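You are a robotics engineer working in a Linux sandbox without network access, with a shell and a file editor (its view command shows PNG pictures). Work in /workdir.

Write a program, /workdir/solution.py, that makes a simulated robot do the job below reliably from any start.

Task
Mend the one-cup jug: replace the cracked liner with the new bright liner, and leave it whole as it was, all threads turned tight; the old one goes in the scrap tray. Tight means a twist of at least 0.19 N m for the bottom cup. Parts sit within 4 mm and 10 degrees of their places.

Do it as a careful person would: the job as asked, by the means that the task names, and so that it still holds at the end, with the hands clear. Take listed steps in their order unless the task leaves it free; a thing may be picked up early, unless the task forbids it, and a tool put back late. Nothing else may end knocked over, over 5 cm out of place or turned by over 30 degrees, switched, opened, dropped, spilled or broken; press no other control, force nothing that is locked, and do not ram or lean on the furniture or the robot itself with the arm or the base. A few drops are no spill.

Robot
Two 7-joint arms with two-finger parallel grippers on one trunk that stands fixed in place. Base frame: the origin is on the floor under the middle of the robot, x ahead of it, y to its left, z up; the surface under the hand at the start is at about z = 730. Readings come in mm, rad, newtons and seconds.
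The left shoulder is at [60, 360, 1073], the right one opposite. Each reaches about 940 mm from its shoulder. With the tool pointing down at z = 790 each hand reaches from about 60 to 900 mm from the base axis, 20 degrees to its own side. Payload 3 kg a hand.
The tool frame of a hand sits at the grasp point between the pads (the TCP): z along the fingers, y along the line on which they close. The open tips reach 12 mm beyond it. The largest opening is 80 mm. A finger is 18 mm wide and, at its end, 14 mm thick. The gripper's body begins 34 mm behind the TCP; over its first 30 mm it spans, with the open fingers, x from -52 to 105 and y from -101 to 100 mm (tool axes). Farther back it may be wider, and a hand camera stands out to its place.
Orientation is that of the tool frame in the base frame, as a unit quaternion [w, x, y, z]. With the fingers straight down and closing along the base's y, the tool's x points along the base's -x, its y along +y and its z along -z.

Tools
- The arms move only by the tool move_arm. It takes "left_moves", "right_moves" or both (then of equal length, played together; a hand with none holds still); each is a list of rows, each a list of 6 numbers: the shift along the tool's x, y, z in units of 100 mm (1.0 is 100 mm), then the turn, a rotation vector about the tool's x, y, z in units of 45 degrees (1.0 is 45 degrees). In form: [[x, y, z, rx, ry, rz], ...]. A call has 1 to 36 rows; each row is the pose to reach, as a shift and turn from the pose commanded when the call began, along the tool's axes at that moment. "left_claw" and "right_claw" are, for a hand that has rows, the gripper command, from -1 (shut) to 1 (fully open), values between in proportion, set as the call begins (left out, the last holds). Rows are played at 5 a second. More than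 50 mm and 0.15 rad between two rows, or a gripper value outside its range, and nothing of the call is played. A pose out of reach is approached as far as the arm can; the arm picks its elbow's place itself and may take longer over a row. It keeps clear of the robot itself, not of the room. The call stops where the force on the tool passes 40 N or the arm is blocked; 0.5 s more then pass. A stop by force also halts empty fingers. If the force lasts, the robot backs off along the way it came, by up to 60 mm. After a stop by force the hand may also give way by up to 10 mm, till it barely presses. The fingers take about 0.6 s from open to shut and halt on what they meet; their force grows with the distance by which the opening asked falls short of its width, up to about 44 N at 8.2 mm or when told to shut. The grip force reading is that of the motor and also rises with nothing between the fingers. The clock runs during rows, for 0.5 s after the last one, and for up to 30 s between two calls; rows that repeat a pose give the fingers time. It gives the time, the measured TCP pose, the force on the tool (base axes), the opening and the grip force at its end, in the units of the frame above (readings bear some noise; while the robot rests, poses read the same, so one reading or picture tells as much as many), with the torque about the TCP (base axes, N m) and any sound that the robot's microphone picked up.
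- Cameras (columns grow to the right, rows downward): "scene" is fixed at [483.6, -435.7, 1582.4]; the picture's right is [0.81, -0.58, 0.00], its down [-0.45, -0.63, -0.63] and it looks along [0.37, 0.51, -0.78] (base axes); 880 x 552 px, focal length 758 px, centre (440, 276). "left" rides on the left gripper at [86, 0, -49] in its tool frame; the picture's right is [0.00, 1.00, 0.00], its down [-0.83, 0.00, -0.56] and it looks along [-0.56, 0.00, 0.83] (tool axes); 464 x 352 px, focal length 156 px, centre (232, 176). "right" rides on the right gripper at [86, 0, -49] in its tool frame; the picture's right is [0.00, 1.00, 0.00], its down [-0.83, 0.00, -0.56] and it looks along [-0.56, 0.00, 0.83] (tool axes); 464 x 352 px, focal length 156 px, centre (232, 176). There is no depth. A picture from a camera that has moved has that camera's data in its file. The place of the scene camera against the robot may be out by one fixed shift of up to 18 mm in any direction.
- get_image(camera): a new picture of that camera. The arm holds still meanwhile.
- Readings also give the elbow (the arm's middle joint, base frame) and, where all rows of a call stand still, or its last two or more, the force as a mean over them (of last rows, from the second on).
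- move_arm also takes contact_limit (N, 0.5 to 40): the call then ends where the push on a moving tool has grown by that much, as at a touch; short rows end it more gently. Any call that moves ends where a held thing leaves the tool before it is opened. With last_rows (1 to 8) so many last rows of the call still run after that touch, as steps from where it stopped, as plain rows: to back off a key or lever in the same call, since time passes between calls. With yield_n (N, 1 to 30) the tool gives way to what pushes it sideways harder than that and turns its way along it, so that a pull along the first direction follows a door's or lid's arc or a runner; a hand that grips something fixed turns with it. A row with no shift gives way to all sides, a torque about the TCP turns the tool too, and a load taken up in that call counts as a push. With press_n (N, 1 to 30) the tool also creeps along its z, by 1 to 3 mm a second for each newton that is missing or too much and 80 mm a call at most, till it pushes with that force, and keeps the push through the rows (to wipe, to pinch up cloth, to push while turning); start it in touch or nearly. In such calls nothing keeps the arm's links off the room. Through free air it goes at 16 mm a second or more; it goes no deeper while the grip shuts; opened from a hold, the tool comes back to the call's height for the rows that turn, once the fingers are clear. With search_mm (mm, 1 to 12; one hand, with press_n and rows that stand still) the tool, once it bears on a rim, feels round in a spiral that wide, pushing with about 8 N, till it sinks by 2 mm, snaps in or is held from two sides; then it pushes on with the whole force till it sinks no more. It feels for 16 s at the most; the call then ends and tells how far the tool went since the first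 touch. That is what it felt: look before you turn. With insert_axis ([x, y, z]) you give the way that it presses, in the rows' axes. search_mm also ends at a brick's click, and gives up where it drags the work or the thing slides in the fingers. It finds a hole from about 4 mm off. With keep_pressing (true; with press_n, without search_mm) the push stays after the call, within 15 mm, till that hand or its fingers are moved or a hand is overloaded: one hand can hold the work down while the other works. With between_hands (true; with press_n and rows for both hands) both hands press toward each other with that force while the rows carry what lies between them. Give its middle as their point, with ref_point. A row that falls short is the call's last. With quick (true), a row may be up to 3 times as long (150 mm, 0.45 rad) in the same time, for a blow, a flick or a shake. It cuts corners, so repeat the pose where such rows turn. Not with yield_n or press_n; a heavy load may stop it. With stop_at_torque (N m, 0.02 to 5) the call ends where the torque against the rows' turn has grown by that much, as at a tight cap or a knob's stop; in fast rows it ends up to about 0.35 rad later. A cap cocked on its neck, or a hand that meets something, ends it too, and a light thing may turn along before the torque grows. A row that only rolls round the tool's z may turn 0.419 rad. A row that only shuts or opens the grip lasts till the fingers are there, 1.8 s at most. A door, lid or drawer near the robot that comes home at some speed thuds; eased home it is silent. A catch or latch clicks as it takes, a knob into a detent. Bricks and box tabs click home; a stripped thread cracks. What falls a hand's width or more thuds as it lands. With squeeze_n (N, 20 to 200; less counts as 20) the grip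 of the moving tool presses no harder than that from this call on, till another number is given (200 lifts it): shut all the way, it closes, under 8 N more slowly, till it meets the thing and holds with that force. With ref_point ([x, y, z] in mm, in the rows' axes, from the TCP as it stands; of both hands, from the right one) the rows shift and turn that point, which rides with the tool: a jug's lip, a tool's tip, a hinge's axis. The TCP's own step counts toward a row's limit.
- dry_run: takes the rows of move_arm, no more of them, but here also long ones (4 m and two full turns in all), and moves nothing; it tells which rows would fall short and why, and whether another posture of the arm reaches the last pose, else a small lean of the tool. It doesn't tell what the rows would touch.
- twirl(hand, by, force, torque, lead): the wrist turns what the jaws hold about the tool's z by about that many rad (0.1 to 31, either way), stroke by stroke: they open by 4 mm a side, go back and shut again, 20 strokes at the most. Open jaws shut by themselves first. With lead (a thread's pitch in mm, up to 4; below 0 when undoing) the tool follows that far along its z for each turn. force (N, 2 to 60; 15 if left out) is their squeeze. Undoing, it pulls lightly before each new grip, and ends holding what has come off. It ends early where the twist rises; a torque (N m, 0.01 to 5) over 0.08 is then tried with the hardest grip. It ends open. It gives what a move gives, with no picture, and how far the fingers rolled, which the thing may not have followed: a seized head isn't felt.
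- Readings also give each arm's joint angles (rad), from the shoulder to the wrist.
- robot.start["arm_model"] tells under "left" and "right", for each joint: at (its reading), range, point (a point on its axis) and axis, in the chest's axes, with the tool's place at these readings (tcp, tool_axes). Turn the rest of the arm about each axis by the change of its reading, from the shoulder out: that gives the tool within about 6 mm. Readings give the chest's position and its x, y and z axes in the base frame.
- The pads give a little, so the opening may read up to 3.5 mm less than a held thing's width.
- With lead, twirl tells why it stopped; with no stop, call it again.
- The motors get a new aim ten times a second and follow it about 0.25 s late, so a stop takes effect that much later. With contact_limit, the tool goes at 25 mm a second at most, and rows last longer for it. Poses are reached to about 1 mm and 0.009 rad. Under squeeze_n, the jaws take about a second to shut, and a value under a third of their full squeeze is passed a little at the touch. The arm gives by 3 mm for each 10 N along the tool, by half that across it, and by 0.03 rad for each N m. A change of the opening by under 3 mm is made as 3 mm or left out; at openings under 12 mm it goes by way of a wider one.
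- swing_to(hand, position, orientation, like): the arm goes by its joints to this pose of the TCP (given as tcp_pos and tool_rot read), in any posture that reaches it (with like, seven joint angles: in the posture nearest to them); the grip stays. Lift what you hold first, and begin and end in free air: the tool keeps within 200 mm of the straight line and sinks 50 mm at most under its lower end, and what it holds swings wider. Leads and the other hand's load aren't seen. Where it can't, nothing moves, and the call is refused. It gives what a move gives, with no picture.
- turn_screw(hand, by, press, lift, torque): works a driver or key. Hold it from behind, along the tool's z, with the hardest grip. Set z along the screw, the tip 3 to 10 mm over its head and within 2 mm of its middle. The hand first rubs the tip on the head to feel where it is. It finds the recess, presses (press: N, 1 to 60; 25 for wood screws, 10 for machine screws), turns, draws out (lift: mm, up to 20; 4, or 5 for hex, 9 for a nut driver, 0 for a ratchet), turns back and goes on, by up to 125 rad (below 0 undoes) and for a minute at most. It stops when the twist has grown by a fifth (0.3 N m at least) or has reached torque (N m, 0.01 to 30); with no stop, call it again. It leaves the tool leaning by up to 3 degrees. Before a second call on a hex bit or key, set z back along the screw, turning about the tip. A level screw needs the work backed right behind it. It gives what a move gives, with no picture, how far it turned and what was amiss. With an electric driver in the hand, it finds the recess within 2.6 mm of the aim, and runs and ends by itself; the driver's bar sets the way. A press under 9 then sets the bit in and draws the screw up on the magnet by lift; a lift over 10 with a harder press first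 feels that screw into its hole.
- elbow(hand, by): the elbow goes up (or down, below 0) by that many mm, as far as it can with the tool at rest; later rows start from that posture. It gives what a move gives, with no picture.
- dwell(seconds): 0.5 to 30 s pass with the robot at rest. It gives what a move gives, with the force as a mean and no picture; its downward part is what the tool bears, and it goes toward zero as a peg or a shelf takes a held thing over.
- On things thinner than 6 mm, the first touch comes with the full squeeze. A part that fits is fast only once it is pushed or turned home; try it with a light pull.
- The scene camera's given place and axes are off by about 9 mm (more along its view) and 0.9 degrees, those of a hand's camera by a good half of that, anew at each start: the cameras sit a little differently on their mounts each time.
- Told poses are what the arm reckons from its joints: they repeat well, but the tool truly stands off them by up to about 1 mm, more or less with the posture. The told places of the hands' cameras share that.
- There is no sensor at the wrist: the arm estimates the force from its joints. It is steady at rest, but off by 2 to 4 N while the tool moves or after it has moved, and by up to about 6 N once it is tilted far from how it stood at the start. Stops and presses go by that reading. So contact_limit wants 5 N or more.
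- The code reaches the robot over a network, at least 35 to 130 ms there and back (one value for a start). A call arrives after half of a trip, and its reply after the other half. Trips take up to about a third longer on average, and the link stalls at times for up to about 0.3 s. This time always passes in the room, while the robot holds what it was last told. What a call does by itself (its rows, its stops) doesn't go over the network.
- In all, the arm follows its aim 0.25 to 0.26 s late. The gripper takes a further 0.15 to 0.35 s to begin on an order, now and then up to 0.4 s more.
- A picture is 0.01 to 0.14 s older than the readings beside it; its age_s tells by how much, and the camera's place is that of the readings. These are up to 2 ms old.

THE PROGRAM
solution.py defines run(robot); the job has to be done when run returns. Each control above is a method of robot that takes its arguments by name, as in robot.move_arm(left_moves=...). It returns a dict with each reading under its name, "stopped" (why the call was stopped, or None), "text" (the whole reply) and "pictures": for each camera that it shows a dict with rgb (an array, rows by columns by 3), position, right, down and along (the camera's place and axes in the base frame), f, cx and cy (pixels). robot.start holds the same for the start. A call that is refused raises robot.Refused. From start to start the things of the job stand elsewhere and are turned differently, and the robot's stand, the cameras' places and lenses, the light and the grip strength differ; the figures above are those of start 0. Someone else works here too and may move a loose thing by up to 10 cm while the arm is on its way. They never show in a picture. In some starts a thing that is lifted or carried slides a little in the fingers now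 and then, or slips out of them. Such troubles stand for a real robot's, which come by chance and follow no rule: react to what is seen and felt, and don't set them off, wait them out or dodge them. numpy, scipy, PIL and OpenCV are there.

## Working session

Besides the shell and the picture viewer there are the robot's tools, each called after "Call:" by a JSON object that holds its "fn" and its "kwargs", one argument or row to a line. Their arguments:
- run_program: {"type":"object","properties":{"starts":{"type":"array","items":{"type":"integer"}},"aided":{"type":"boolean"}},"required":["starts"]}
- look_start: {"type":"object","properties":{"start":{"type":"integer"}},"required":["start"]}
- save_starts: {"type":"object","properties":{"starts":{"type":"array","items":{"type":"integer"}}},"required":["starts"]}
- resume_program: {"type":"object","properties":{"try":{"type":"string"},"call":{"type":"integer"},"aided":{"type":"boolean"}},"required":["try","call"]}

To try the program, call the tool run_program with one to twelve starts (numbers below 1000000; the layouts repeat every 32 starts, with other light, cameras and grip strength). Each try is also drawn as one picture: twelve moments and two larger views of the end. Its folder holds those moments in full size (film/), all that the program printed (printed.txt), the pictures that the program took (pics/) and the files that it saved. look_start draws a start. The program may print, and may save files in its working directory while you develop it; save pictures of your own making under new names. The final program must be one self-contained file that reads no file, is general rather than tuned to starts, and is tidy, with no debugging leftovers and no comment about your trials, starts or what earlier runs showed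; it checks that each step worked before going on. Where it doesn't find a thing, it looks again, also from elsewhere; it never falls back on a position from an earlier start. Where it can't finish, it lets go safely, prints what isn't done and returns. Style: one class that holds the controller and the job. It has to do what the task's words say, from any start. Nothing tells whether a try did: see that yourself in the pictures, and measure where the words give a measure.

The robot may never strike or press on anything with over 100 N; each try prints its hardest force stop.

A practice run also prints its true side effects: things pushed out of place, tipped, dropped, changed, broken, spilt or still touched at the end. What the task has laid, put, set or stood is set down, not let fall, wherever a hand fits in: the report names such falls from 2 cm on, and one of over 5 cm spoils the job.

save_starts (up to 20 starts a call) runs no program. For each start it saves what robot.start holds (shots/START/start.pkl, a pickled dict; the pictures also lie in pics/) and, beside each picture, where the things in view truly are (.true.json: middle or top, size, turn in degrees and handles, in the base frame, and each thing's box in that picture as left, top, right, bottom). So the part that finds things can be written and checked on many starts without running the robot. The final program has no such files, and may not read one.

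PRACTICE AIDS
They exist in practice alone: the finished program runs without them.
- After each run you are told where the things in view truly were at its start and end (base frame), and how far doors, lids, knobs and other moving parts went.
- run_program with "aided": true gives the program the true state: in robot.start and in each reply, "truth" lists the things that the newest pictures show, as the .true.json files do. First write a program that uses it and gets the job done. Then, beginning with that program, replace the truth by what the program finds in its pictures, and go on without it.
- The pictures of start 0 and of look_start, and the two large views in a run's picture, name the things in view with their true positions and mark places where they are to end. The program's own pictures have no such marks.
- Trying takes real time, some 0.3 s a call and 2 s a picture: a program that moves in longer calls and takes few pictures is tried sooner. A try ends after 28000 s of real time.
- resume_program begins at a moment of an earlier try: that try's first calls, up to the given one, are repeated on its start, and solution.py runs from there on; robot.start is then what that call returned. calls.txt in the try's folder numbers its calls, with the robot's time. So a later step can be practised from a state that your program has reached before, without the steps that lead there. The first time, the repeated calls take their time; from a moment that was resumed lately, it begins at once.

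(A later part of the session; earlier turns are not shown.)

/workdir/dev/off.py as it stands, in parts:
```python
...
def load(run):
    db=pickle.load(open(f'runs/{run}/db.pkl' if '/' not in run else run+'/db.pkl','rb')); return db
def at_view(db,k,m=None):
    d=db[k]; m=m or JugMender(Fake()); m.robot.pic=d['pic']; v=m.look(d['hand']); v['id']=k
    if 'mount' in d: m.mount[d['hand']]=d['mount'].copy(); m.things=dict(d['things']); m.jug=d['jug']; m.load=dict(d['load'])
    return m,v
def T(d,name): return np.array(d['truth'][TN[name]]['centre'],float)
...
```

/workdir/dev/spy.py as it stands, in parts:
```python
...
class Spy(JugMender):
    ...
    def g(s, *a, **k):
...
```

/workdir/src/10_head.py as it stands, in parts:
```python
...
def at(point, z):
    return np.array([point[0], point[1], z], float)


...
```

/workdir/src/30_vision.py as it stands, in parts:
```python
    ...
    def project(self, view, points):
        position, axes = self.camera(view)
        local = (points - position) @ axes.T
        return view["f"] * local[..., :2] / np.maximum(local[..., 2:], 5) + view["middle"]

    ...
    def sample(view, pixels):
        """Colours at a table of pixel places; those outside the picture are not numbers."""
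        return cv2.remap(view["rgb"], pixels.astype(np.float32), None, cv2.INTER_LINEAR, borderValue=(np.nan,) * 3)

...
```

View /tmp/m.png

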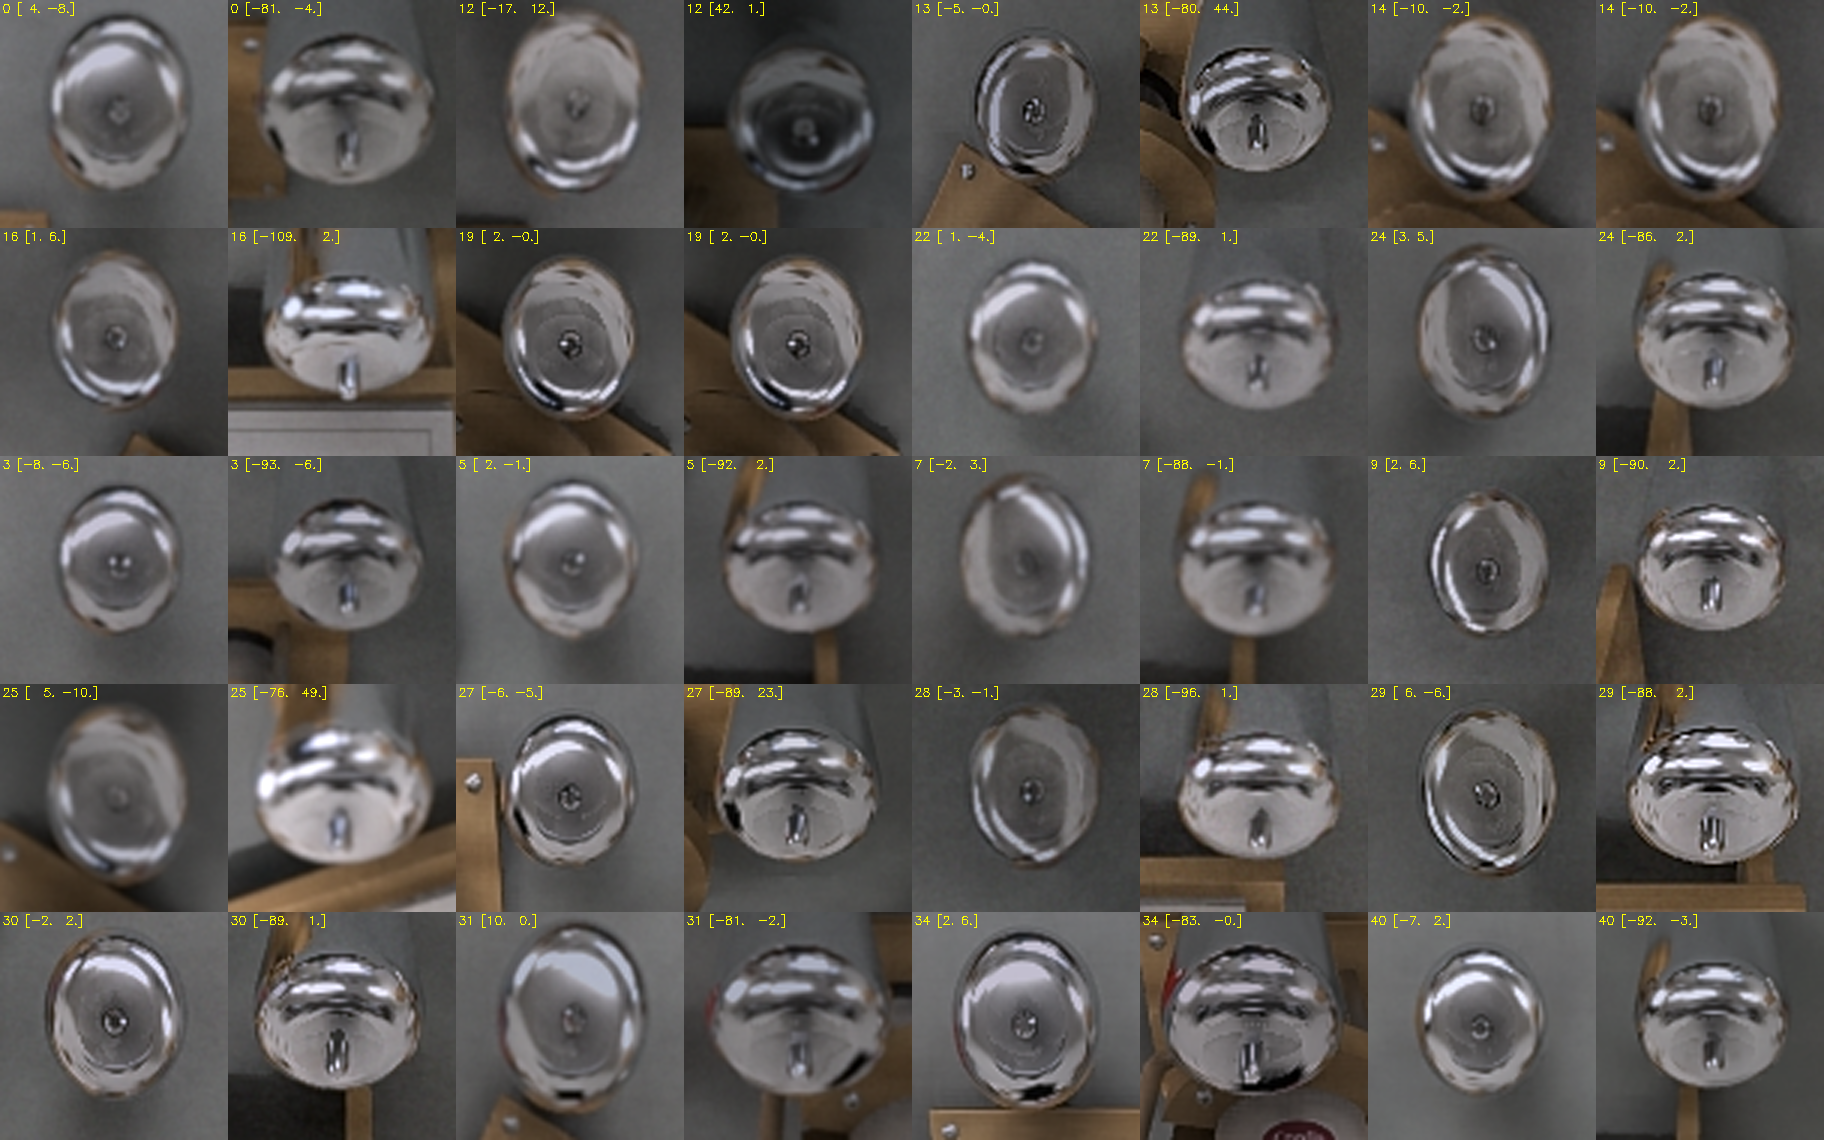

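```bash
cd /workdir; cat > dev/t3.py <<'E'
exec(open('dev/off.py').read())
from scipy.signal import fftconvolve
def dome(m,view,around,span,r0,r1,g0,z,blur=1.0):
    steps=np.arange(-span-25,span+26.0); plane=at(around,z)+np.dstack([*np.meshgrid(steps,steps,indexing='ij'),np.zeros((len(steps),)*2)])
    o=np.arange(-25,26); d=o[:,None]+1j*o; k=np.exp(-2j*np.angle(d))*np.clip(np.minimum(abs(d)-r0,r1-abs(d))+.5,0,1); k/=abs(k).sum()
    light=np.nan_to_num(m.sample(view,m.project(view,plane)).mean(axis=2),nan=1); gx,gy=np.gradient(cv2.GaussianBlur(light,(0,0),blur)); s=gx+1j*gy
    return fftconvolve(s**2/(abs(s)**2+g0**2),k,'valid').real,plane[25:-25,25:-25]
D=[]
for r in sorted(glob.glob('runs/03[01]_*')):
    db=load(r); g=lambda t:[at_view(db,k) for k,d in enumerate(db) if d['tag']==t]
    D.append((r[14:],T([d for d in db if d['tag']=='nadir'][1],'new liner'),g('search'),g('nadir'),g('near')))
for par in [(15,23.5,.04,853),(18,23.5,.04,852),(19,23,.04,852),(19,23,.08,852),(20,23.5,.03,851),(12,23.5,.04,853),(19,24.5,.03,851)]:
    out=[]
    for sel in (lambda d:d[3][1:],lambda d:d[4],lambda d:d[3][:1]):
        E=[]
        for d in D:
            for m,v in sel(d):
                S,P=dome(m,v,d[1],20,*par); i=np.unravel_index(S.argmax(),S.shape); e=P[i]-d[1]; ax=v['axes'][0]; E.append([e@np.cross(ax,Z),e@ax,S.max()])
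        E=np.array(E); out.append(f"mean {E.mean(0)} sd {E[:,:2].std(0)} max {np.hypot(*E[:,:2].T).max():.1f} minS {E[:,2].min():.2f}")
    print(par,*out,sep='\n    ')
par=(18,23.5,.04,852)
for d in D:
    s=d[0]
    for vs in (d[2],d[3]):
        J=vs[0][0].jug; R=[dome(m,v,J+[-100,100,0],330,*par) for m,v in vs]; P=R[0][1]; S=np.minimum(*[cv2.dilate(r[0],np.ones((7,7))) for r in R]); near=np.hypot(*(P-d[1])[...,:2].transpose(2,0,1))<15
        S[(P[...,0]>J[0]+135)|(np.hypot(*(P-J)[...,:2].transpose(2,0,1))<60)]=0; i=np.unravel_index((S*~near).argmax(),S.shape)
        s+=f"   true {S[near].max():.2f} false {S[i]:.2f} at {(P[i]-J)[:2].round()}"
    print(s)
E
python3 dev/t3.py
```

```text
(15, 23.5, 0.04, 853)
    mean [-1.95 -0.13  0.49] sd [1.1  1.28] max 4.5 minS 0.44
    mean [ 4.45 -0.17  0.45] sd [2.06 0.88] max 9.1 minS 0.39
    mean [ 1.23 -0.61  0.34] sd [4.91 7.18] max 28.4 minS 0.00
(18, 23.5, 0.04, 852)
    mean [-1.66 -0.21  0.56] sd [1.03 1.  ] max 4.1 minS 0.48
    mean [ 4.97 -0.26  0.54] sd [1.92 0.87] max 10.1 minS 0.44
    mean [ 1.17 -1.24  0.42] sd [4.65 8.09] max 28.4 minS 0.00
(19, 23, 0.04, 852)
    mean [-1.73 -0.08  0.6 ] sd [1.14 0.98] max 4.1 minS 0.52
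    mean [ 4.7  -0.27  0.6 ] sd [1.92 0.9 ] max 10.1 minS 0.49
    mean [ 0.96 -0.86  0.47] sd [4.63 7.24] max 28.4 minS 0.00
(19, 23, 0.08, 852)
    mean [-1.47 -0.12  0.46] sd [0.94 1.04] max 3.2 minS 0.37
    mean [ 4.71 -0.3   0.48] sd [1.99 0.89] max 10.1 minS 0.34
    mean [ 0.93 -0.67  0.36] sd [4.66 6.96] max 28.4 minS 0.00
(20, 23.5, 0.03, 851)
    mean [-1.92 -0.29  0.63] sd [1.27 1.06] max 4.2 minS 0.52
    mean [ 5.13 -0.23  0.64] sd [2.37 0.85] max 12.1 minS 0.52
    mean [ 0.72 -1.08  0.5 ] sd [4.65 7.36] max 28.4 minS 0.00
(12, 23.5, 0.04, 853)
    mean [-1.77 -0.18  0.47] sd [1.05 1.03] max 4.1 minS 0.41
    mean [ 4.59 -0.38  0.41] sd [1.87 0.94] max 10.3 minS 0.33
    mean [ 1.6  -0.44  0.3 ] sd [5.05 7.83] max 28.4 minS 0.00
(19, 24.5, 0.03, 851)
    mean [-1.47 -0.17  0.58] sd [0.95 0.9 ] max 3.2 minS 0.47
    mean [ 4.37 -0.13  0.58] sd [2.08 0.79] max 10.0 minS 0.48
    mean [ 0.76 -1.18  0.44] sd [4.62 7.42] max 28.4 minS 0.00
0   true 0.49 false 0.17 at [103. 127.]   true 0.51 false 0.18 at [103. 123.]
12   true 0.14 false 0.23 at [120. -81.]   true 0.00 false 0.23 at [ 24. -55.]
13   true 0.47 false 0.19 at [117. 255.]   true 0.48 false 0.18 at [-24. 102.]
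14   true 0.22 false 0.20 at [104.  61.]   true 0.09 false 0.22 at [-335.   67.]
16   true 0.46 false 0.39 at [112. 104.]   true 0.09 false 0.22 at [-401.  257.]
19   true 0.15 false 0.20 at [101.  41.]   true 0.16 false 0.22 at [-238.   12.]
22   true 0.29 false 0.20 at [135.  12.]   true 0.55 false 0.21 at [ 49. 285.]
24   true 0.41 false 0.28 at [ 76. 193.]   true 0.54 false 0.19 at [ 74. 179.]
3   true 0.23 false 0.23 at [135.  31.]   true 0.55 false 0.21 at [135.  12.]
5   true 0.52 false 0.25 at [ 35. 142.]   true 0.55 false 0.19 at [ 84. -72.]
7   true 0.48 false 0.25 at [ 45. 164.]   true 0.57 false 0.21 at [ 42. 158.]
9   true 0.37 false 0.28 at [ 86. 216.]   true 0.51 false 0.20 at [-67. -21.]
25   true 0.32 false 0.30 at [120.   9.]   true 0.11 false 0.18 at [-364.    9.]
27   true 0.45 false 0.21 at [-37. 106.]   true 0.53 false 0.22 at [-36. 109.]
28   true 0.41 false 0.40 at [111. 162.]   true 0.40 false 0.24 at [  37. -179.]
29   true 0.41 false 0.33 at [ 97. 148.]   true 0.48 false 0.20 at [-285.    0.]
30   true 0.50 false 0.23 at [ 73. 147.]   true 0.57 false 0.18 at [ 27. 406.]
31   true 0.38 false 0.21 at [-94. -71.]   true 0.50 false 0.24 at [-30. -52.]
34   true 0.46 false 0.18 at [-87. -25.]   true 0.51 false 0.17 at [-85. -21.]
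40   true 0.50 false 0.26 at [ 29. 172.]   true 0.55 false 0.21 at [ 28. 170.]
```

```bash
cd /workdir; ls; ls src dev runs; wc -l src/*; cat src/10_head.py src/20_control.py
```

```text
dev
pics
runs
shots
solution.py
src
start0
dev:
base.py
build.sh
c1.py
col.py
db.py
e1.py
e10.py
e11.py
e12.py
e13.py
e14.py
e15.py
e16.py
e17.py
e18.py
e2.py
e3.py
e4.py
e5.py
e6.py
e7.py
e8.py
e9.py
lay.py
mont.py
off.py
p1.py
show.py
spy.py
t1.py
t2.py
t3.py
vt.py

runs:
003_start0
004_start0
005_start0
006_start0
007_start0
008_start0
009_start0
009_start1
009_start3
009_start4
009_start5
009_start6
010_start1
011_start1
012_start0
013_start1
013_start10
013_start3
013_start5
013_start8
014_start1
015_start1
016_start1
017_start1
018_start1
019_start1
020_start1
021_start1
022_start1
023_start0
023_start2
023_start4
023_start6
024_start0
024_start4
025_start10
025_start11
025_start12
025_start13
025_start14
025_start2
025_start3
025_start5
025_start6
025_start7
025_start8
025_start9
026_start6
027_start1
028_start1
029_start2
030_start0
030_start12
030_start13
030_start14
030_start16
030_start19
030_start22
030_start24
030_start3
030_start5
030_start7
030_start9
031_start25
031_start27
031_start28
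031_start29
031_start30
031_start31
031_start34
031_start40

src:
10_head.py
20_control.py
30_vision.py
40_plan.py
50_job.py
  125 src/10_head.py
  113 src/20_control.py
  243 src/30_vision.py
  138 src/40_plan.py
  322 src/50_job.py
  941 total
"""Mend the one-cup jug.

The left hand takes off the bottom cup, the pressure pad and the tip cap, draws the cracked liner out through the
centring ring and passes it to the right hand, which lays it in the scrap tray. The left hand then puts in the
bright liner, refits the parts and turns the cup tight. A part that is moved or slips is looked for, stood up again
if need be, and the step is begun anew. Lengths are in mm and angles in degrees, in the base frame.
"""
import itertools
from types import SimpleNamespace

import cv2
import numpy as np
from scipy.optimize import least_squares
from scipy.spatial import ConvexHull
from scipy.spatial.transform import Rotation

Setback = InterruptedError  # a step went wrong and is begun again
GiveUp = RuntimeError       # the job cannot be finished

X, Y, Z = UPRIGHT = np.eye(3)
norm = np.linalg.norm


def turn(axis, degrees):
    return Rotation.from_rotvec(np.radians(degrees) * np.asarray(axis, float)).as_matrix()


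def tool(yaw=0, lean=0, roll=0):
    """A hand that points down, turned by yaw, leant about its closing line (camera up) and rolled sideways."""
    return turn(Z, yaw) @ turn(Y, 180 + lean) @ turn(X, roll)


def heading(vector):
    return np.degrees(np.arctan2(vector[1], vector[0]))


def wrap(degrees):
    return (degrees + 180) % 360 - 180


def unit(vector):
    return vector / max(norm(vector), 1e-9)


def at(point, z):
    return np.array([point[0], point[1], z], float)


def apart(one, other):
    return norm(at(one, 0) - at(other, 0))


def circle(radius, count=48):
    angle = np.linspace(0, 2 * np.pi, count, endpoint=False)
    return radius * np.c_[np.cos(angle), np.sin(angle), np.zeros(count)]


def lathe(*profile):
    """Points on a turned solid, from pairs of height and radius."""
    return np.vstack([circle(radius) + height * Z for height, radius in profile])


def grid(xs, ys, zs):
    return np.array(list(itertools.product(xs, ys, zs)), float)


# The robot. Each wrist turns about equally far to both sides of its middle yaw.
OTHER = {"left": "right", "right": "left"}
SHOULDER = {"left": np.array([60, 360, 1073]), "right": np.array([60, -360, 1073])}
HOME = {"left": np.array([470, 340, 1060]), "right": np.array([470, -340, 1060])}
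MIDDLE_YAW = {"left": -60, "right": 60}
CAMERA = np.array([86, 0, -49])
FINGER = np.vstack([grid((-9, 0, 9), (0, thick / 2, thick), [z]) for z, thick in ((12, 14), (-8, 14), (-21, 22))])
PALM = np.vstack([grid((-20, 0, 20), np.linspace(-101, 101, 21), [-34]),
                  grid((-32, 32), np.linspace(-101, 101, 21), (-64, -100)),
                  grid([-52], (-30, 0, 30), (-55, -100)), grid((45, 60, 75, 90, 102), (-15, 0, 15), [-41]),
                  circle(50, 16) - 110 * Z, circle(55, 16) - 210 * Z])

# The work place: heights, and the stand with the jug in it about the jug's axis. The leaflet's shelf is behind it.
TABLE, TRAY_FLOOR, LOOK_FROM = 730.0, 734.0, 990.0
STAND = [grid((-62, 62), (-74, 74), [742]), lathe((828, 55)), lathe((862, 31)), grid((-38, 38), (-76, 0), [850])]
SHELF_BEHIND, SHELF_TOP, LEAFLET_SLOPE = 152, 840, 1.39
BETWEEN_ARMS = np.array([520, -40, 0])

# Outlines about each thing's middle, with the closed end along +z. DOME is what shows of a liner's top.
LINER = lathe((-69, 18.5), (-32, 23.5), (48, 23.5), (56, 19.5), (61, 8))
DOME = lathe((52, 21.5), (57, 18))
SHAPE = {
    "cup": lathe((-34.2, 33), (19, 33), (34.2, 25.5)),
    "pad": lathe((-8, 18), (-7, 19), (7, 19), (8, 18)),
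    "cap": lathe((-6, 7), (5.3, 7), (6, 6.3)),
    "ring": lathe((-5.5, 29), (5, 29), (5.5, 28.5)),
    "old liner": LINER,
    "new liner": LINER,
    "tray": np.vstack([corner + circle(6, 12) for corner in grid((-89, 89), (-49, 49), (-17.5, 17.5))]),
}

# A part is held at a point `along` its axis, `depth` beyond the TCP or up to `slack` more; `seat` is the height of
# its middle on the jug, where it goes over the part named by `over`. The cup sinks to CUP_TIGHT as it is turned.
PART = {
    "cup": SimpleNamespace(width=66, along=5, depth=6, slack=6, squeeze=30, seat=892, over="ring"),
    "pad": SimpleNamespace(width=38, along=0, depth=7, slack=4.5, squeeze=20, seat=892, over="cap"),
    "cap": SimpleNamespace(width=14, along=0, depth=7.5, slack=4.2, squeeze=20, seat=890, over="ring"),
    "ring": SimpleNamespace(width=58, along=0, depth=8, slack=4, squeeze=20, seat=867.5, over="new liner"),
    "old liner": SimpleNamespace(width=47, along=45.5, depth=8, slack=10, squeeze=30, seat=823, over="ring"),
    "new liner": SimpleNamespace(width=47, along=45.5, depth=8, slack=10, squeeze=30, seat=823, over="ring"),
}
ASSEMBLY = ("new liner", "ring", "cap", "pad", "cup")
CUP_TIGHT, PITCH, TIGHT_TWIST = 884.5, 3.0, 0.35
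OUTLINE = 48  # points at which an outline is compared with a picture


class JugMender:
    """The controller and the job."""

    def __init__(self, robot):
        self.robot = robot
        self.state = robot.start
        self.mount = {hand: np.zeros(6) for hand in OTHER}  # how each camera sits off its told place and axes
        self.jug = None    # the jug's axis
        self.things = {}   # middle and turn of each thing that is not in a hand
        self.load = {}     # for a hand that holds a thing: its name, and its middle and turn in the tool's frame
        self.tumbled = {}  # things that may lie any way up, with the views in which they were found
        self.fitted = 0    # how many parts of the assembly are back in the jug
        self.setbacks = 0

    # ---------------------------------------------------------------- moving

    def pose(self, hand):
        w, x, y, z = self.state[hand + "_tool_rot"]
        return np.array(self.state[hand + "_tcp_pos"], float), Rotation.from_quat([x, y, z, w]).as_matrix()

    def play(self, hand, rows, **options):
        """Plays rows and tells whether they were stopped. A load that is gone is a setback."""
        self.state = self.robot.move_arm(**{hand + "_moves": np.asarray(rows, float).tolist()}, **options)
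        stopped = self.state["stopped"] or ""
        if hand in self.load:
            name = self.load[hand][0]
            if "left the tool" in stopped or self.state[hand + "_width"] < 0.6 * PART[name].width:
                self.unload(hand)
                self.tumbled[name] = []
                raise Setback(f"the {name} slipped out of the fingers")
        return bool(stopped)

    def unload(self, hand):
        position, rot = self.pose(hand)
        name, offset, turned = self.load.pop(hand)
        self.things[name] = position + rot @ offset, rot @ turned

    def jaws(self, hand, opening, **options):
        self.play(hand, np.zeros((3, 6)), **{hand + "_claw": min(opening / 40 - 1, 1)}, **options)

    def grip(self, hand, name, squeeze=None):
        """Shuts the fingers and checks that it is the part that they hold."""
        part = PART[name]
        self.jaws(hand, 0, squeeze_n=squeeze or part.squeeze)
        if not 0.75 * part.width < self.state[hand + "_width"] < part.width + 3:
            self.jaws(hand, part.width + 20)
            raise Setback(f"the fingers did not close on the {name}")

    @staticmethod
    def angles(hand, rot):
        """A tool's turn as a swing from pointing down (x, y) and a yaw within the wrist's range (z)."""
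        swing = unit(np.cross(-Z, rot[:, 2])) * np.degrees(np.arccos(np.clip(-rot[2, 2], -1, 1)))
        yaw = heading(-turn(swing, -1) @ rot[:, 0])
        return at(swing, MIDDLE_YAW[hand] + wrap(yaw - MIDDLE_YAW[hand]))

    def path(self, hand, position, rot, step):
        start, first = self.pose(hand)
        begin = self.angles(hand, first)
        change = self.angles(hand, rot) - begin
        count = int(max(norm(position - start) / step, (norm(change[:2]) + abs(change[2])) / 7.5)) + 1
        shares = np.arange(1, count + 1)[:, None] / count
        return [(place, turn(at(angles, 0), 1) @ tool(angles[2]))
                for place, angles in zip(start + shares * (position - start), begin + shares * change)]

    def rows(self, hand, poses):
        start, first = self.pose(hand)
        return [[*((position - start) @ first / 100).tolist(),
                 *(Rotation.from_matrix(first.T @ rot).as_rotvec() / (np.pi / 4)).tolist()] for position, rot in poses]

    def move(self, hand, position, rot=None, opening=None):
        """Goes straight to a pose through free air."""
        rot = self.pose(hand)[1] if rot is None else rot
        poses = self.path(hand, position, rot, 20 if hand in self.load else 35)
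        claw = {} if opening is None else {hand + "_claw": min(opening / 40 - 1, 1)}
        for k in range(0, len(poses), 22):
            rows = self.rows(hand, poses[k:k + 22])
            if self.play(hand, rows + rows[-1:], **claw):
                raise Setback(f"the {hand} hand was stopped on its way")
        if norm(self.pose(hand)[0] - position) > 8:
            raise Setback(f"the {hand} hand fell short")

    def feel(self, hand, position, rot, step=2.5):
        """Goes to a pose or to a touch, and tells how far above the pose the hand has ended."""
        step = max(step, norm(position - self.pose(hand)[0]) / 34)
        rows = self.rows(hand, self.path(hand, position, rot, step))
        self.play(hand, rows + rows[-1:], contact_limit=7)
        return self.pose(hand)[0][2] - position[2]

    def lower(self, hand, position, rot, allowance, step=2.5):
        """Like feel, but tries once more after an early touch, as the force reading drifts on the move."""
        if self.feel(hand, position, rot, step) > allowance:
            self.move(hand, self.pose(hand)[0] + 4 * Z, rot)
            self.feel(hand, position, rot, step)
        return self.pose(hand)[0][2] - position[2]

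    def roll(self, degrees, step=20, lead=0, **options):
        """Rolls the left hand clockwise about its own axis, sinking by lead for each turn."""
        angles = np.linspace(0, degrees, int(abs(degrees) / step) + 2)[1:]
        return self.play("left", [[0, 0, lead * angle / 36000, 0, 0, angle / 45] for angle in angles], **options)

    def cruising_height(self, hand, rot):
        """The height at which the hand and its load pass over everything while they turn to rot."""
        points = self.hand_points(80)
        if hand in self.load:
            points = np.vstack([points, self.load_points(hand)])
        hang = max(-(points @ turned[2]).min() for _, turned in self.path(hand, self.pose(hand)[0], rot, 20))
        tops = [self.points(name)[:, 2].max() for name in self.things if name not in self.tumbled]
        return max([875, *tops]) + 22 + hang

    def cruise(self, hand, position, rot, opening=None):
        """Goes up, across and down to a pose."""
        start, height = self.pose(hand)[0], max(self.cruising_height(hand, rot), position[2])
        if start[2] < height - 5:
            self.move(hand, at(start, height))
        self.move(hand, at(position, height), rot, opening)
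        if position[2] < height - 1:
            self.move(hand, position, rot)

    def withdraw(self, hand):
        if hand not in self.load and norm(self.pose(hand)[0] - HOME[hand]) > 20:
            self.cruise(hand, HOME[hand], tool())

    def travel(self, hand, position, rot, opening=None):
        """Cruises to a pose, with the other hand out of the way."""
        self.withdraw(OTHER[hand])
        self.cruise(hand, position, rot, opening)
```

```bash
cd /workdir; cat src/30_vision.py
```

```text
    # ---------------------------------------------------------------- seeing

    def look(self, hand):
        """A picture balanced so that the grey table reads 1, with its camera's data."""
        picture = self.robot.get_image(camera=hand)["pictures"][hand]
        rgb = np.asarray(picture["rgb"], np.float32)
        upper = rgb[:220].reshape(-1, 3)
        grey = upper[np.ptp(upper, axis=1) <= 0.08 * upper.sum(axis=1)]
        level = np.percentile(grey if len(grey) > 500 else upper, 60, axis=0).astype(np.float32)
        return {"hand": hand, "rgb": rgb / np.maximum(level, 1), "position": np.array(picture["position"], float),
                "axes": np.array([picture["right"], picture["down"], picture["along"]], float),
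                "f": picture["f"], "middle": np.array([picture["cx"], picture["cy"]]) - 0.5}

    @staticmethod
    def coloured(name, rgb):
        """Which of these pixels have the thing's colour."""
        total = rgb.sum(axis=-1) + 0.03
        light, red, yellow = total / 3, (rgb[..., 0] - rgb[..., 1]) / total, (rgb[..., 1] - rgb[..., 2]) / total
        tint = np.hypot(red, yellow)
        return {
            "cup": (light < 0.45) & (tint * light < 0.04),
            "pad": (yellow > 0.15) & (red < 0.11) & (light > 0.25),
            "cap": (red > 0.22) & (light > 0.2),
            "tray": (red > 0.24) & (light > 0.15),
            "ring": (red < -0.09) & (yellow < -0.06) & (light > 0.2),
            "old liner": (np.hypot(red - 0.035, yellow - 0.04) < 0.03) & (light > 0.3) & (light < 1.4),
            "new liner": (light > 1.25) & (tint < 0.06),
            "table": (light > 0.55) & (light < 1.4) & (tint < 0.035),
        }[name]

    def camera(self, view):
        """Place and axes of a view's camera, corrected for how it sits on its mount."""
        mount = self.mount[view["hand"]]
        return view["position"] + mount[:3] @ view["axes"], Rotation.from_rotvec(mount[3:]).as_matrix() @ view["axes"]

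    def project(self, view, points):
        position, axes = self.camera(view)
        local = (points - position) @ axes.T
        return view["f"] * local[..., :2] / np.maximum(local[..., 2:], 5) + view["middle"]

    @staticmethod
    def sample(view, pixels):
        """Colours at a table of pixel places; those outside the picture are not numbers."""
        return cv2.remap(view["rgb"], pixels.astype(np.float32), None, cv2.INTER_LINEAR, borderValue=(np.nan,) * 3)

    def colours(self, view, points):
        return self.sample(view, self.project(view, points)[None])[0]

    @staticmethod
    def outline(name, centre, rot):
        """What shows of a thing: a standing mirror liner has a bright top only, and the jug hides a liner's body."""
        hidden = name == "new liner" or name == "old liner" and centre[2] > PART[name].seat - 10
        return DOME if hidden and rot[2, 2] > 0.9 else SHAPE[name]

    def edges(self, view, name, shape, centre, rot, reach):
        """Pairs points of the expected outline with the edge of the thing's colour, within reach pixels across it.

        Gives the points (in the thing's axes), the outline's normals and the edges' places along those normals.
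        """
        pixels = self.project(view, centre + shape @ rot.T)
        loop = ConvexHull(pixels, qhull_options="QJ").vertices
        loop = np.append(loop, loop[0])
        sides = np.diff(pixels[loop], axis=0)
        run = np.append(0, np.cumsum(norm(sides, axis=1)))
        stations = (np.arange(OUTLINE) + 0.5) / OUTLINE * run[-1]
        points = np.column_stack([np.interp(stations, run, column) for column in shape[loop].T])
        normals = sides[np.searchsorted(run, stations) - 1][:, ::-1] * [1, -1]
        normals /= norm(normals, axis=1, keepdims=True)
        expected = self.project(view, centre + points @ rot.T)
        offsets = np.arange(-reach - 3, reach + 3.1, 0.5)
        rgb = self.sample(view, expected[:, None] + offsets[:, None] * normals[:, None])
        inside = np.cumsum(self.coloured(name, rgb), axis=1)
        k = np.arange(6, len(offsets) - 6)
        step = (2 * inside[:, k] - inside[:, k - 5] - inside[:, k + 5]) / 5
        best = np.argmax(step - 0.1 * np.abs(offsets[k]) / reach, axis=1)
        rows = np.arange(OUTLINE)
        across = rgb[rows[:, None], k[best, None] + np.arange(-4, 6)]
        contrast = across[:, 0] - across[:, -1]
        share = np.einsum("nkc,nc->nk", across - across[:, -1:], contrast) / (np.sum(contrast ** 2, 1)[:, None] + 1e-6)
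        shift = offsets[k[best] - 4] + 0.5 * (share.clip(0, 1).sum(axis=1) - 0.5)
        found = (step[rows, best] >= 0.7) & np.isfinite(shift)
        return points[found], normals[found], (np.sum(expected * normals, axis=1) + shift)[found]

    def fit(self, name, views, centre, rot, shift=(10, 10, 0), spin=(0, 0, 0), tune=False):
        """Lays the thing's outline on the views. Gives the share of outline that agrees, its middle and its turn.

        It may shift and spin by about so much along the base's axes; tune also adjusts the camera's mount.
        """
        hand, shape = views[0]["hand"], self.outline(name, centre, rot)
        scale, mount = np.r_[shift, spin, [5.0 * tune] * 3, [0.01 * tune] * 3], self.mount[hand]
        guess = np.zeros(np.count_nonzero(scale))

        def apply(guess):
            change = scale.copy()
            change[scale > 0] *= guess
            self.mount[hand] = mount + change[6:]
            return centre + change[:3], turn(change[3:6], 1) @ rot

        def misses(guess, pairs):
            middle, turned = apply(guess)
            return np.concatenate([np.sum(self.project(view, middle + points @ turned.T) * normals, axis=1) - places
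                                   for view, (points, normals, places) in zip(views, pairs)])

        for reach in (14, 10, 5, 3, 3):
            pairs = [self.edges(view, name, shape, *apply(guess), reach) for view in views]
            guess = least_squares(lambda g: np.r_[misses(g, pairs), 0.5 * g], guess, f_scale=0.2 * reach, xtol=1e-3,
                                  loss="soft_l1" if reach > 3 else "cauchy", ftol=1e-3, max_nfev=12).x
        return np.exp(-(misses(guess, pairs) / 1.5) ** 2).sum() / (OUTLINE * len(views)), *apply(guess)

    def sight_lines(self, view, name):
        """For each patch of the thing's colour: the direction to it, and its radius as seen from 1 mm away."""
        position, axes = self.camera(view)
        mask = self.coloured(name, cv2.GaussianBlur(view["rgb"], (3, 3), 0)).astype(np.uint8)
        mask = cv2.morphologyEx(mask, cv2.MORPH_CLOSE, np.ones((3, 3)))
        cv2.drawContours(mask, cv2.findContours(mask, cv2.RETR_EXTERNAL, cv2.CHAIN_APPROX_NONE)[0], -1, 1, -1)
        size = int(np.ptp(SHAPE[name], axis=0).min() / 10) * 2 + 1
        mask = cv2.morphologyEx(mask, cv2.MORPH_OPEN, cv2.getStructuringElement(cv2.MORPH_ELLIPSE, (size, size)))
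        _, _, stats, middles = cv2.connectedComponentsWithStats(mask)
        for area, pixel in zip(stats[1:, cv2.CC_STAT_AREA], middles[1:]):
            local = unit(np.append((pixel - view["middle"]) / view["f"], 1))
            yield local @ axes, np.sqrt(area / np.pi * local[2] ** 3) / view["f"]

    def candidates(self, name, views):
        """Points over the table at which two views agree on a patch of the thing's colour and size."""
        origins, sizes = [self.camera(view)[0] for view in views], np.sort(np.ptp(SHAPE[name], axis=0)) / 2
        for lines in itertools.product(*(self.sight_lines(view, name) for view in views)):
            rays, spans = map(np.array, zip(*lines))
            ranges = np.linalg.lstsq(np.c_[rays[0], -rays[1]], origins[1] - origins[0], rcond=None)[0]
            ends, radii = origins + ranges[:, None] * rays, ranges * spans
            if (norm(ends[0] - ends[1]) < 5 + 0.2 * sizes[2] and TABLE - 25 < ends[1][2] < 930 and ranges.max() < 600
                    and 0.6 * sizes[0] < radii.min() and radii.max() < 1.5 * np.sqrt(sizes[1] * sizes[2])):
                yield ends.mean(axis=0)

    def identify(self, name, views, point):
        """Of the ways in which the thing may rest about this point, the one that agrees best with the views."""
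        rots, results = [UPRIGHT], []
        if name == "tray":
            rots = [turn(Z, yaw) for yaw in range(0, 180, 30)]
        elif name in self.tumbled:
            rots += [turn(Z, yaw) @ turn(Y, 90) for yaw in range(0, 360, 30)] + [turn(Y, 180)] * (name == "cup")
        for rot in rots:
            levels = [floor - (SHAPE[name] @ rot[2]).min() for floor in (TABLE, TRAY_FLOOR)]
            in_tray = name != "tray" and "tray" in self.things and self.outside(self.footprint(self.points("tray")), point) < 0
            levels = [levels[int(in_tray)]]
            if rot is UPRIGHT and self.jug is not None and apart(point, self.jug) < 15:
                levels = [PART[name].seat]
            shape = self.outline(name, at(point, levels[0]), rot)
            centre = point - rot @ shape.mean(axis=0) * (shape is DOME)
            if abs(centre[2] - levels[0]) < 18:
                results.append(self.fit(name, views[-1:] if shape is DOME else views, at(centre, levels[0]), rot,
                                        spin=(0, 0, 0 if name != "tray" and abs(rot[2, 2]) > 0.9 else 20)))
            if shape is not DOME and (name in self.tumbled or name not in self.things):
                agreement, *pose = self.fit(name, views, centre, rot, (10, 10, 10), (15, 15, 15))
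                results.append((agreement - 0.1, *pose))
        return max(results, key=lambda result: result[0], default=(0, point, UPRIGHT))

    def stereo(self, hand, spot):
        """Two views of a spot, the second from as nearly straight above it as the arm can reach."""
        def cost(rot):
            wanted = at(spot, 0) - rot @ CAMERA
            return apart(self.within(hand, wanted), wanted) + 0.1 * abs(self.angles(hand, rot)[2])

        rot = min((tool(MIDDLE_YAW[hand] + yaw) for yaw in range(-120, 121, 30)), key=cost)
        position = at(self.within(hand, at(spot, 0) - rot @ CAMERA), LOOK_FROM)
        self.travel(hand, position + 100 * unit(at(SHOULDER[hand] - position, 0)), rot, None if hand in self.load else 80)
        first = self.look(hand)
        self.move(hand, position, rot)
        return [first, self.look(hand)]

    def locate(self, name, near=None):
        """Finds a thing: where it was last or is likely to be, and failing that all over the table."""
        near = self.things[name][0] if near is None else near
        elsewhere = sorted(grid((380, 540, 700), range(-400, 561, 160), [0]), key=lambda spot: apart(spot, near))
        for spot in [near] + elsewhere:
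            for _ in range(3):
                views = self.stereo("right" if name == "tray" or spot[1] < -130 else "left", spot)
                agreement, centre, rot = max((self.identify(name, views, point) for point in self.candidates(name, views)),
                                             key=lambda result: result[0], default=(0, None, None))
                if agreement < 0.4:
                    break
                if apart(centre, spot) < (15 if name == "new liner" else 90):
                    self.things[name] = centre, rot
                    if name in self.tumbled:
                        self.tumbled[name] = views
                    return
                spot = centre
        raise GiveUp(f"the {name} is nowhere to be seen")

    def orbit(self, hand, centre):
        """Views of a thing from all round."""
        views = []
        for share in (-1, 0, 1, 2):
            self.travel(hand, at(self.within(hand, centre), 955 if share else LOOK_FROM), tool(share * MIDDLE_YAW[hand]))
            views.append(self.look(hand))
        return views

    def calibrate(self, hand, name, height):
        """Finds how the hand's camera sits, and the exact place of a level thing whose height is known."""
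        centre, rot = self.things.pop(name)
        self.mount[hand] = np.zeros(6)
        self.things[name] = at(centre, height), turn(Z, heading(rot[:, 0]))
        agreement, *pose = self.fit(name, self.orbit(hand, centre), *self.things.pop(name),
                                    spin=(0, 0, 20 * (name == "tray")), tune=True)
        if agreement < 0.55:
            self.mount[hand] = np.zeros(6)
            raise Setback(f"the views of the {name} do not agree")
        self.things[name] = tuple(pose)

    def confirm(self, hand, name, least=0.45):
        """Looks at a thing from close by, corrects its place and tells whether that was about right."""
        view, (centre, rot) = self.look(hand), self.things[name]
        if self.outline(name, centre, rot) is DOME:
            agreement, seen, _ = self.fit(name, [view], centre, rot)
            result = agreement * 2 * (apart(seen, centre) < 8), centre, rot
        elif name in self.tumbled:
            result = self.identify(name, self.tumbled[name] + [view], centre)
        else:
            result = self.fit(name, [view], centre, rot, spin=(0, 0, 20 * (name == "tray")))
        agreement, seen, turned = result
        if agreement < least:
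            raise Setback(f"the {name} is not where it was")
        if name in self.tumbled and name in ("pad", "cap"):
            turned = self.closed_end(view, name, seen, turned)
        self.things[name] = seen, turned
        return apart(seen, centre) < 6 and turned[:, 2] @ rot[:, 2] > 0.97

    def closed_end(self, view, name, centre, rot):
        """The part's turn with the right end closed, going by whether the face in view has a dark bore."""
        if rot[:, 2] @ (self.camera(view)[0] - centre) < 0:
            rot = rot @ turn(Y, 180)
        face, radius = centre + rot[:, 2] * SHAPE[name][:, 2].max(), PART[name].width / 2
        middle, rim = (self.colours(view, face + circle(share * radius) @ rot.T).mean(axis=1) for share in (0.2, 0.7))
        return rot @ turn(Y, 180) if middle.mean() < 0.85 * np.median(rim) else rot

    def gauge(self, hand):
        """Looks how far the load has slid down in the fingers, and gives the view."""
        view, (position, rot), (name, offset, turned) = self.look(hand), self.pose(hand), self.load[hand]
        if name in ("cup", "pad", "cap"):
            agreement, centre, _ = self.fit(name, [view], position + rot @ offset, rot @ turned, (0, 0, 5))
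            if agreement > 0.2:
                self.load[hand] = name, (centre - position) @ rot, turned
        return view
```

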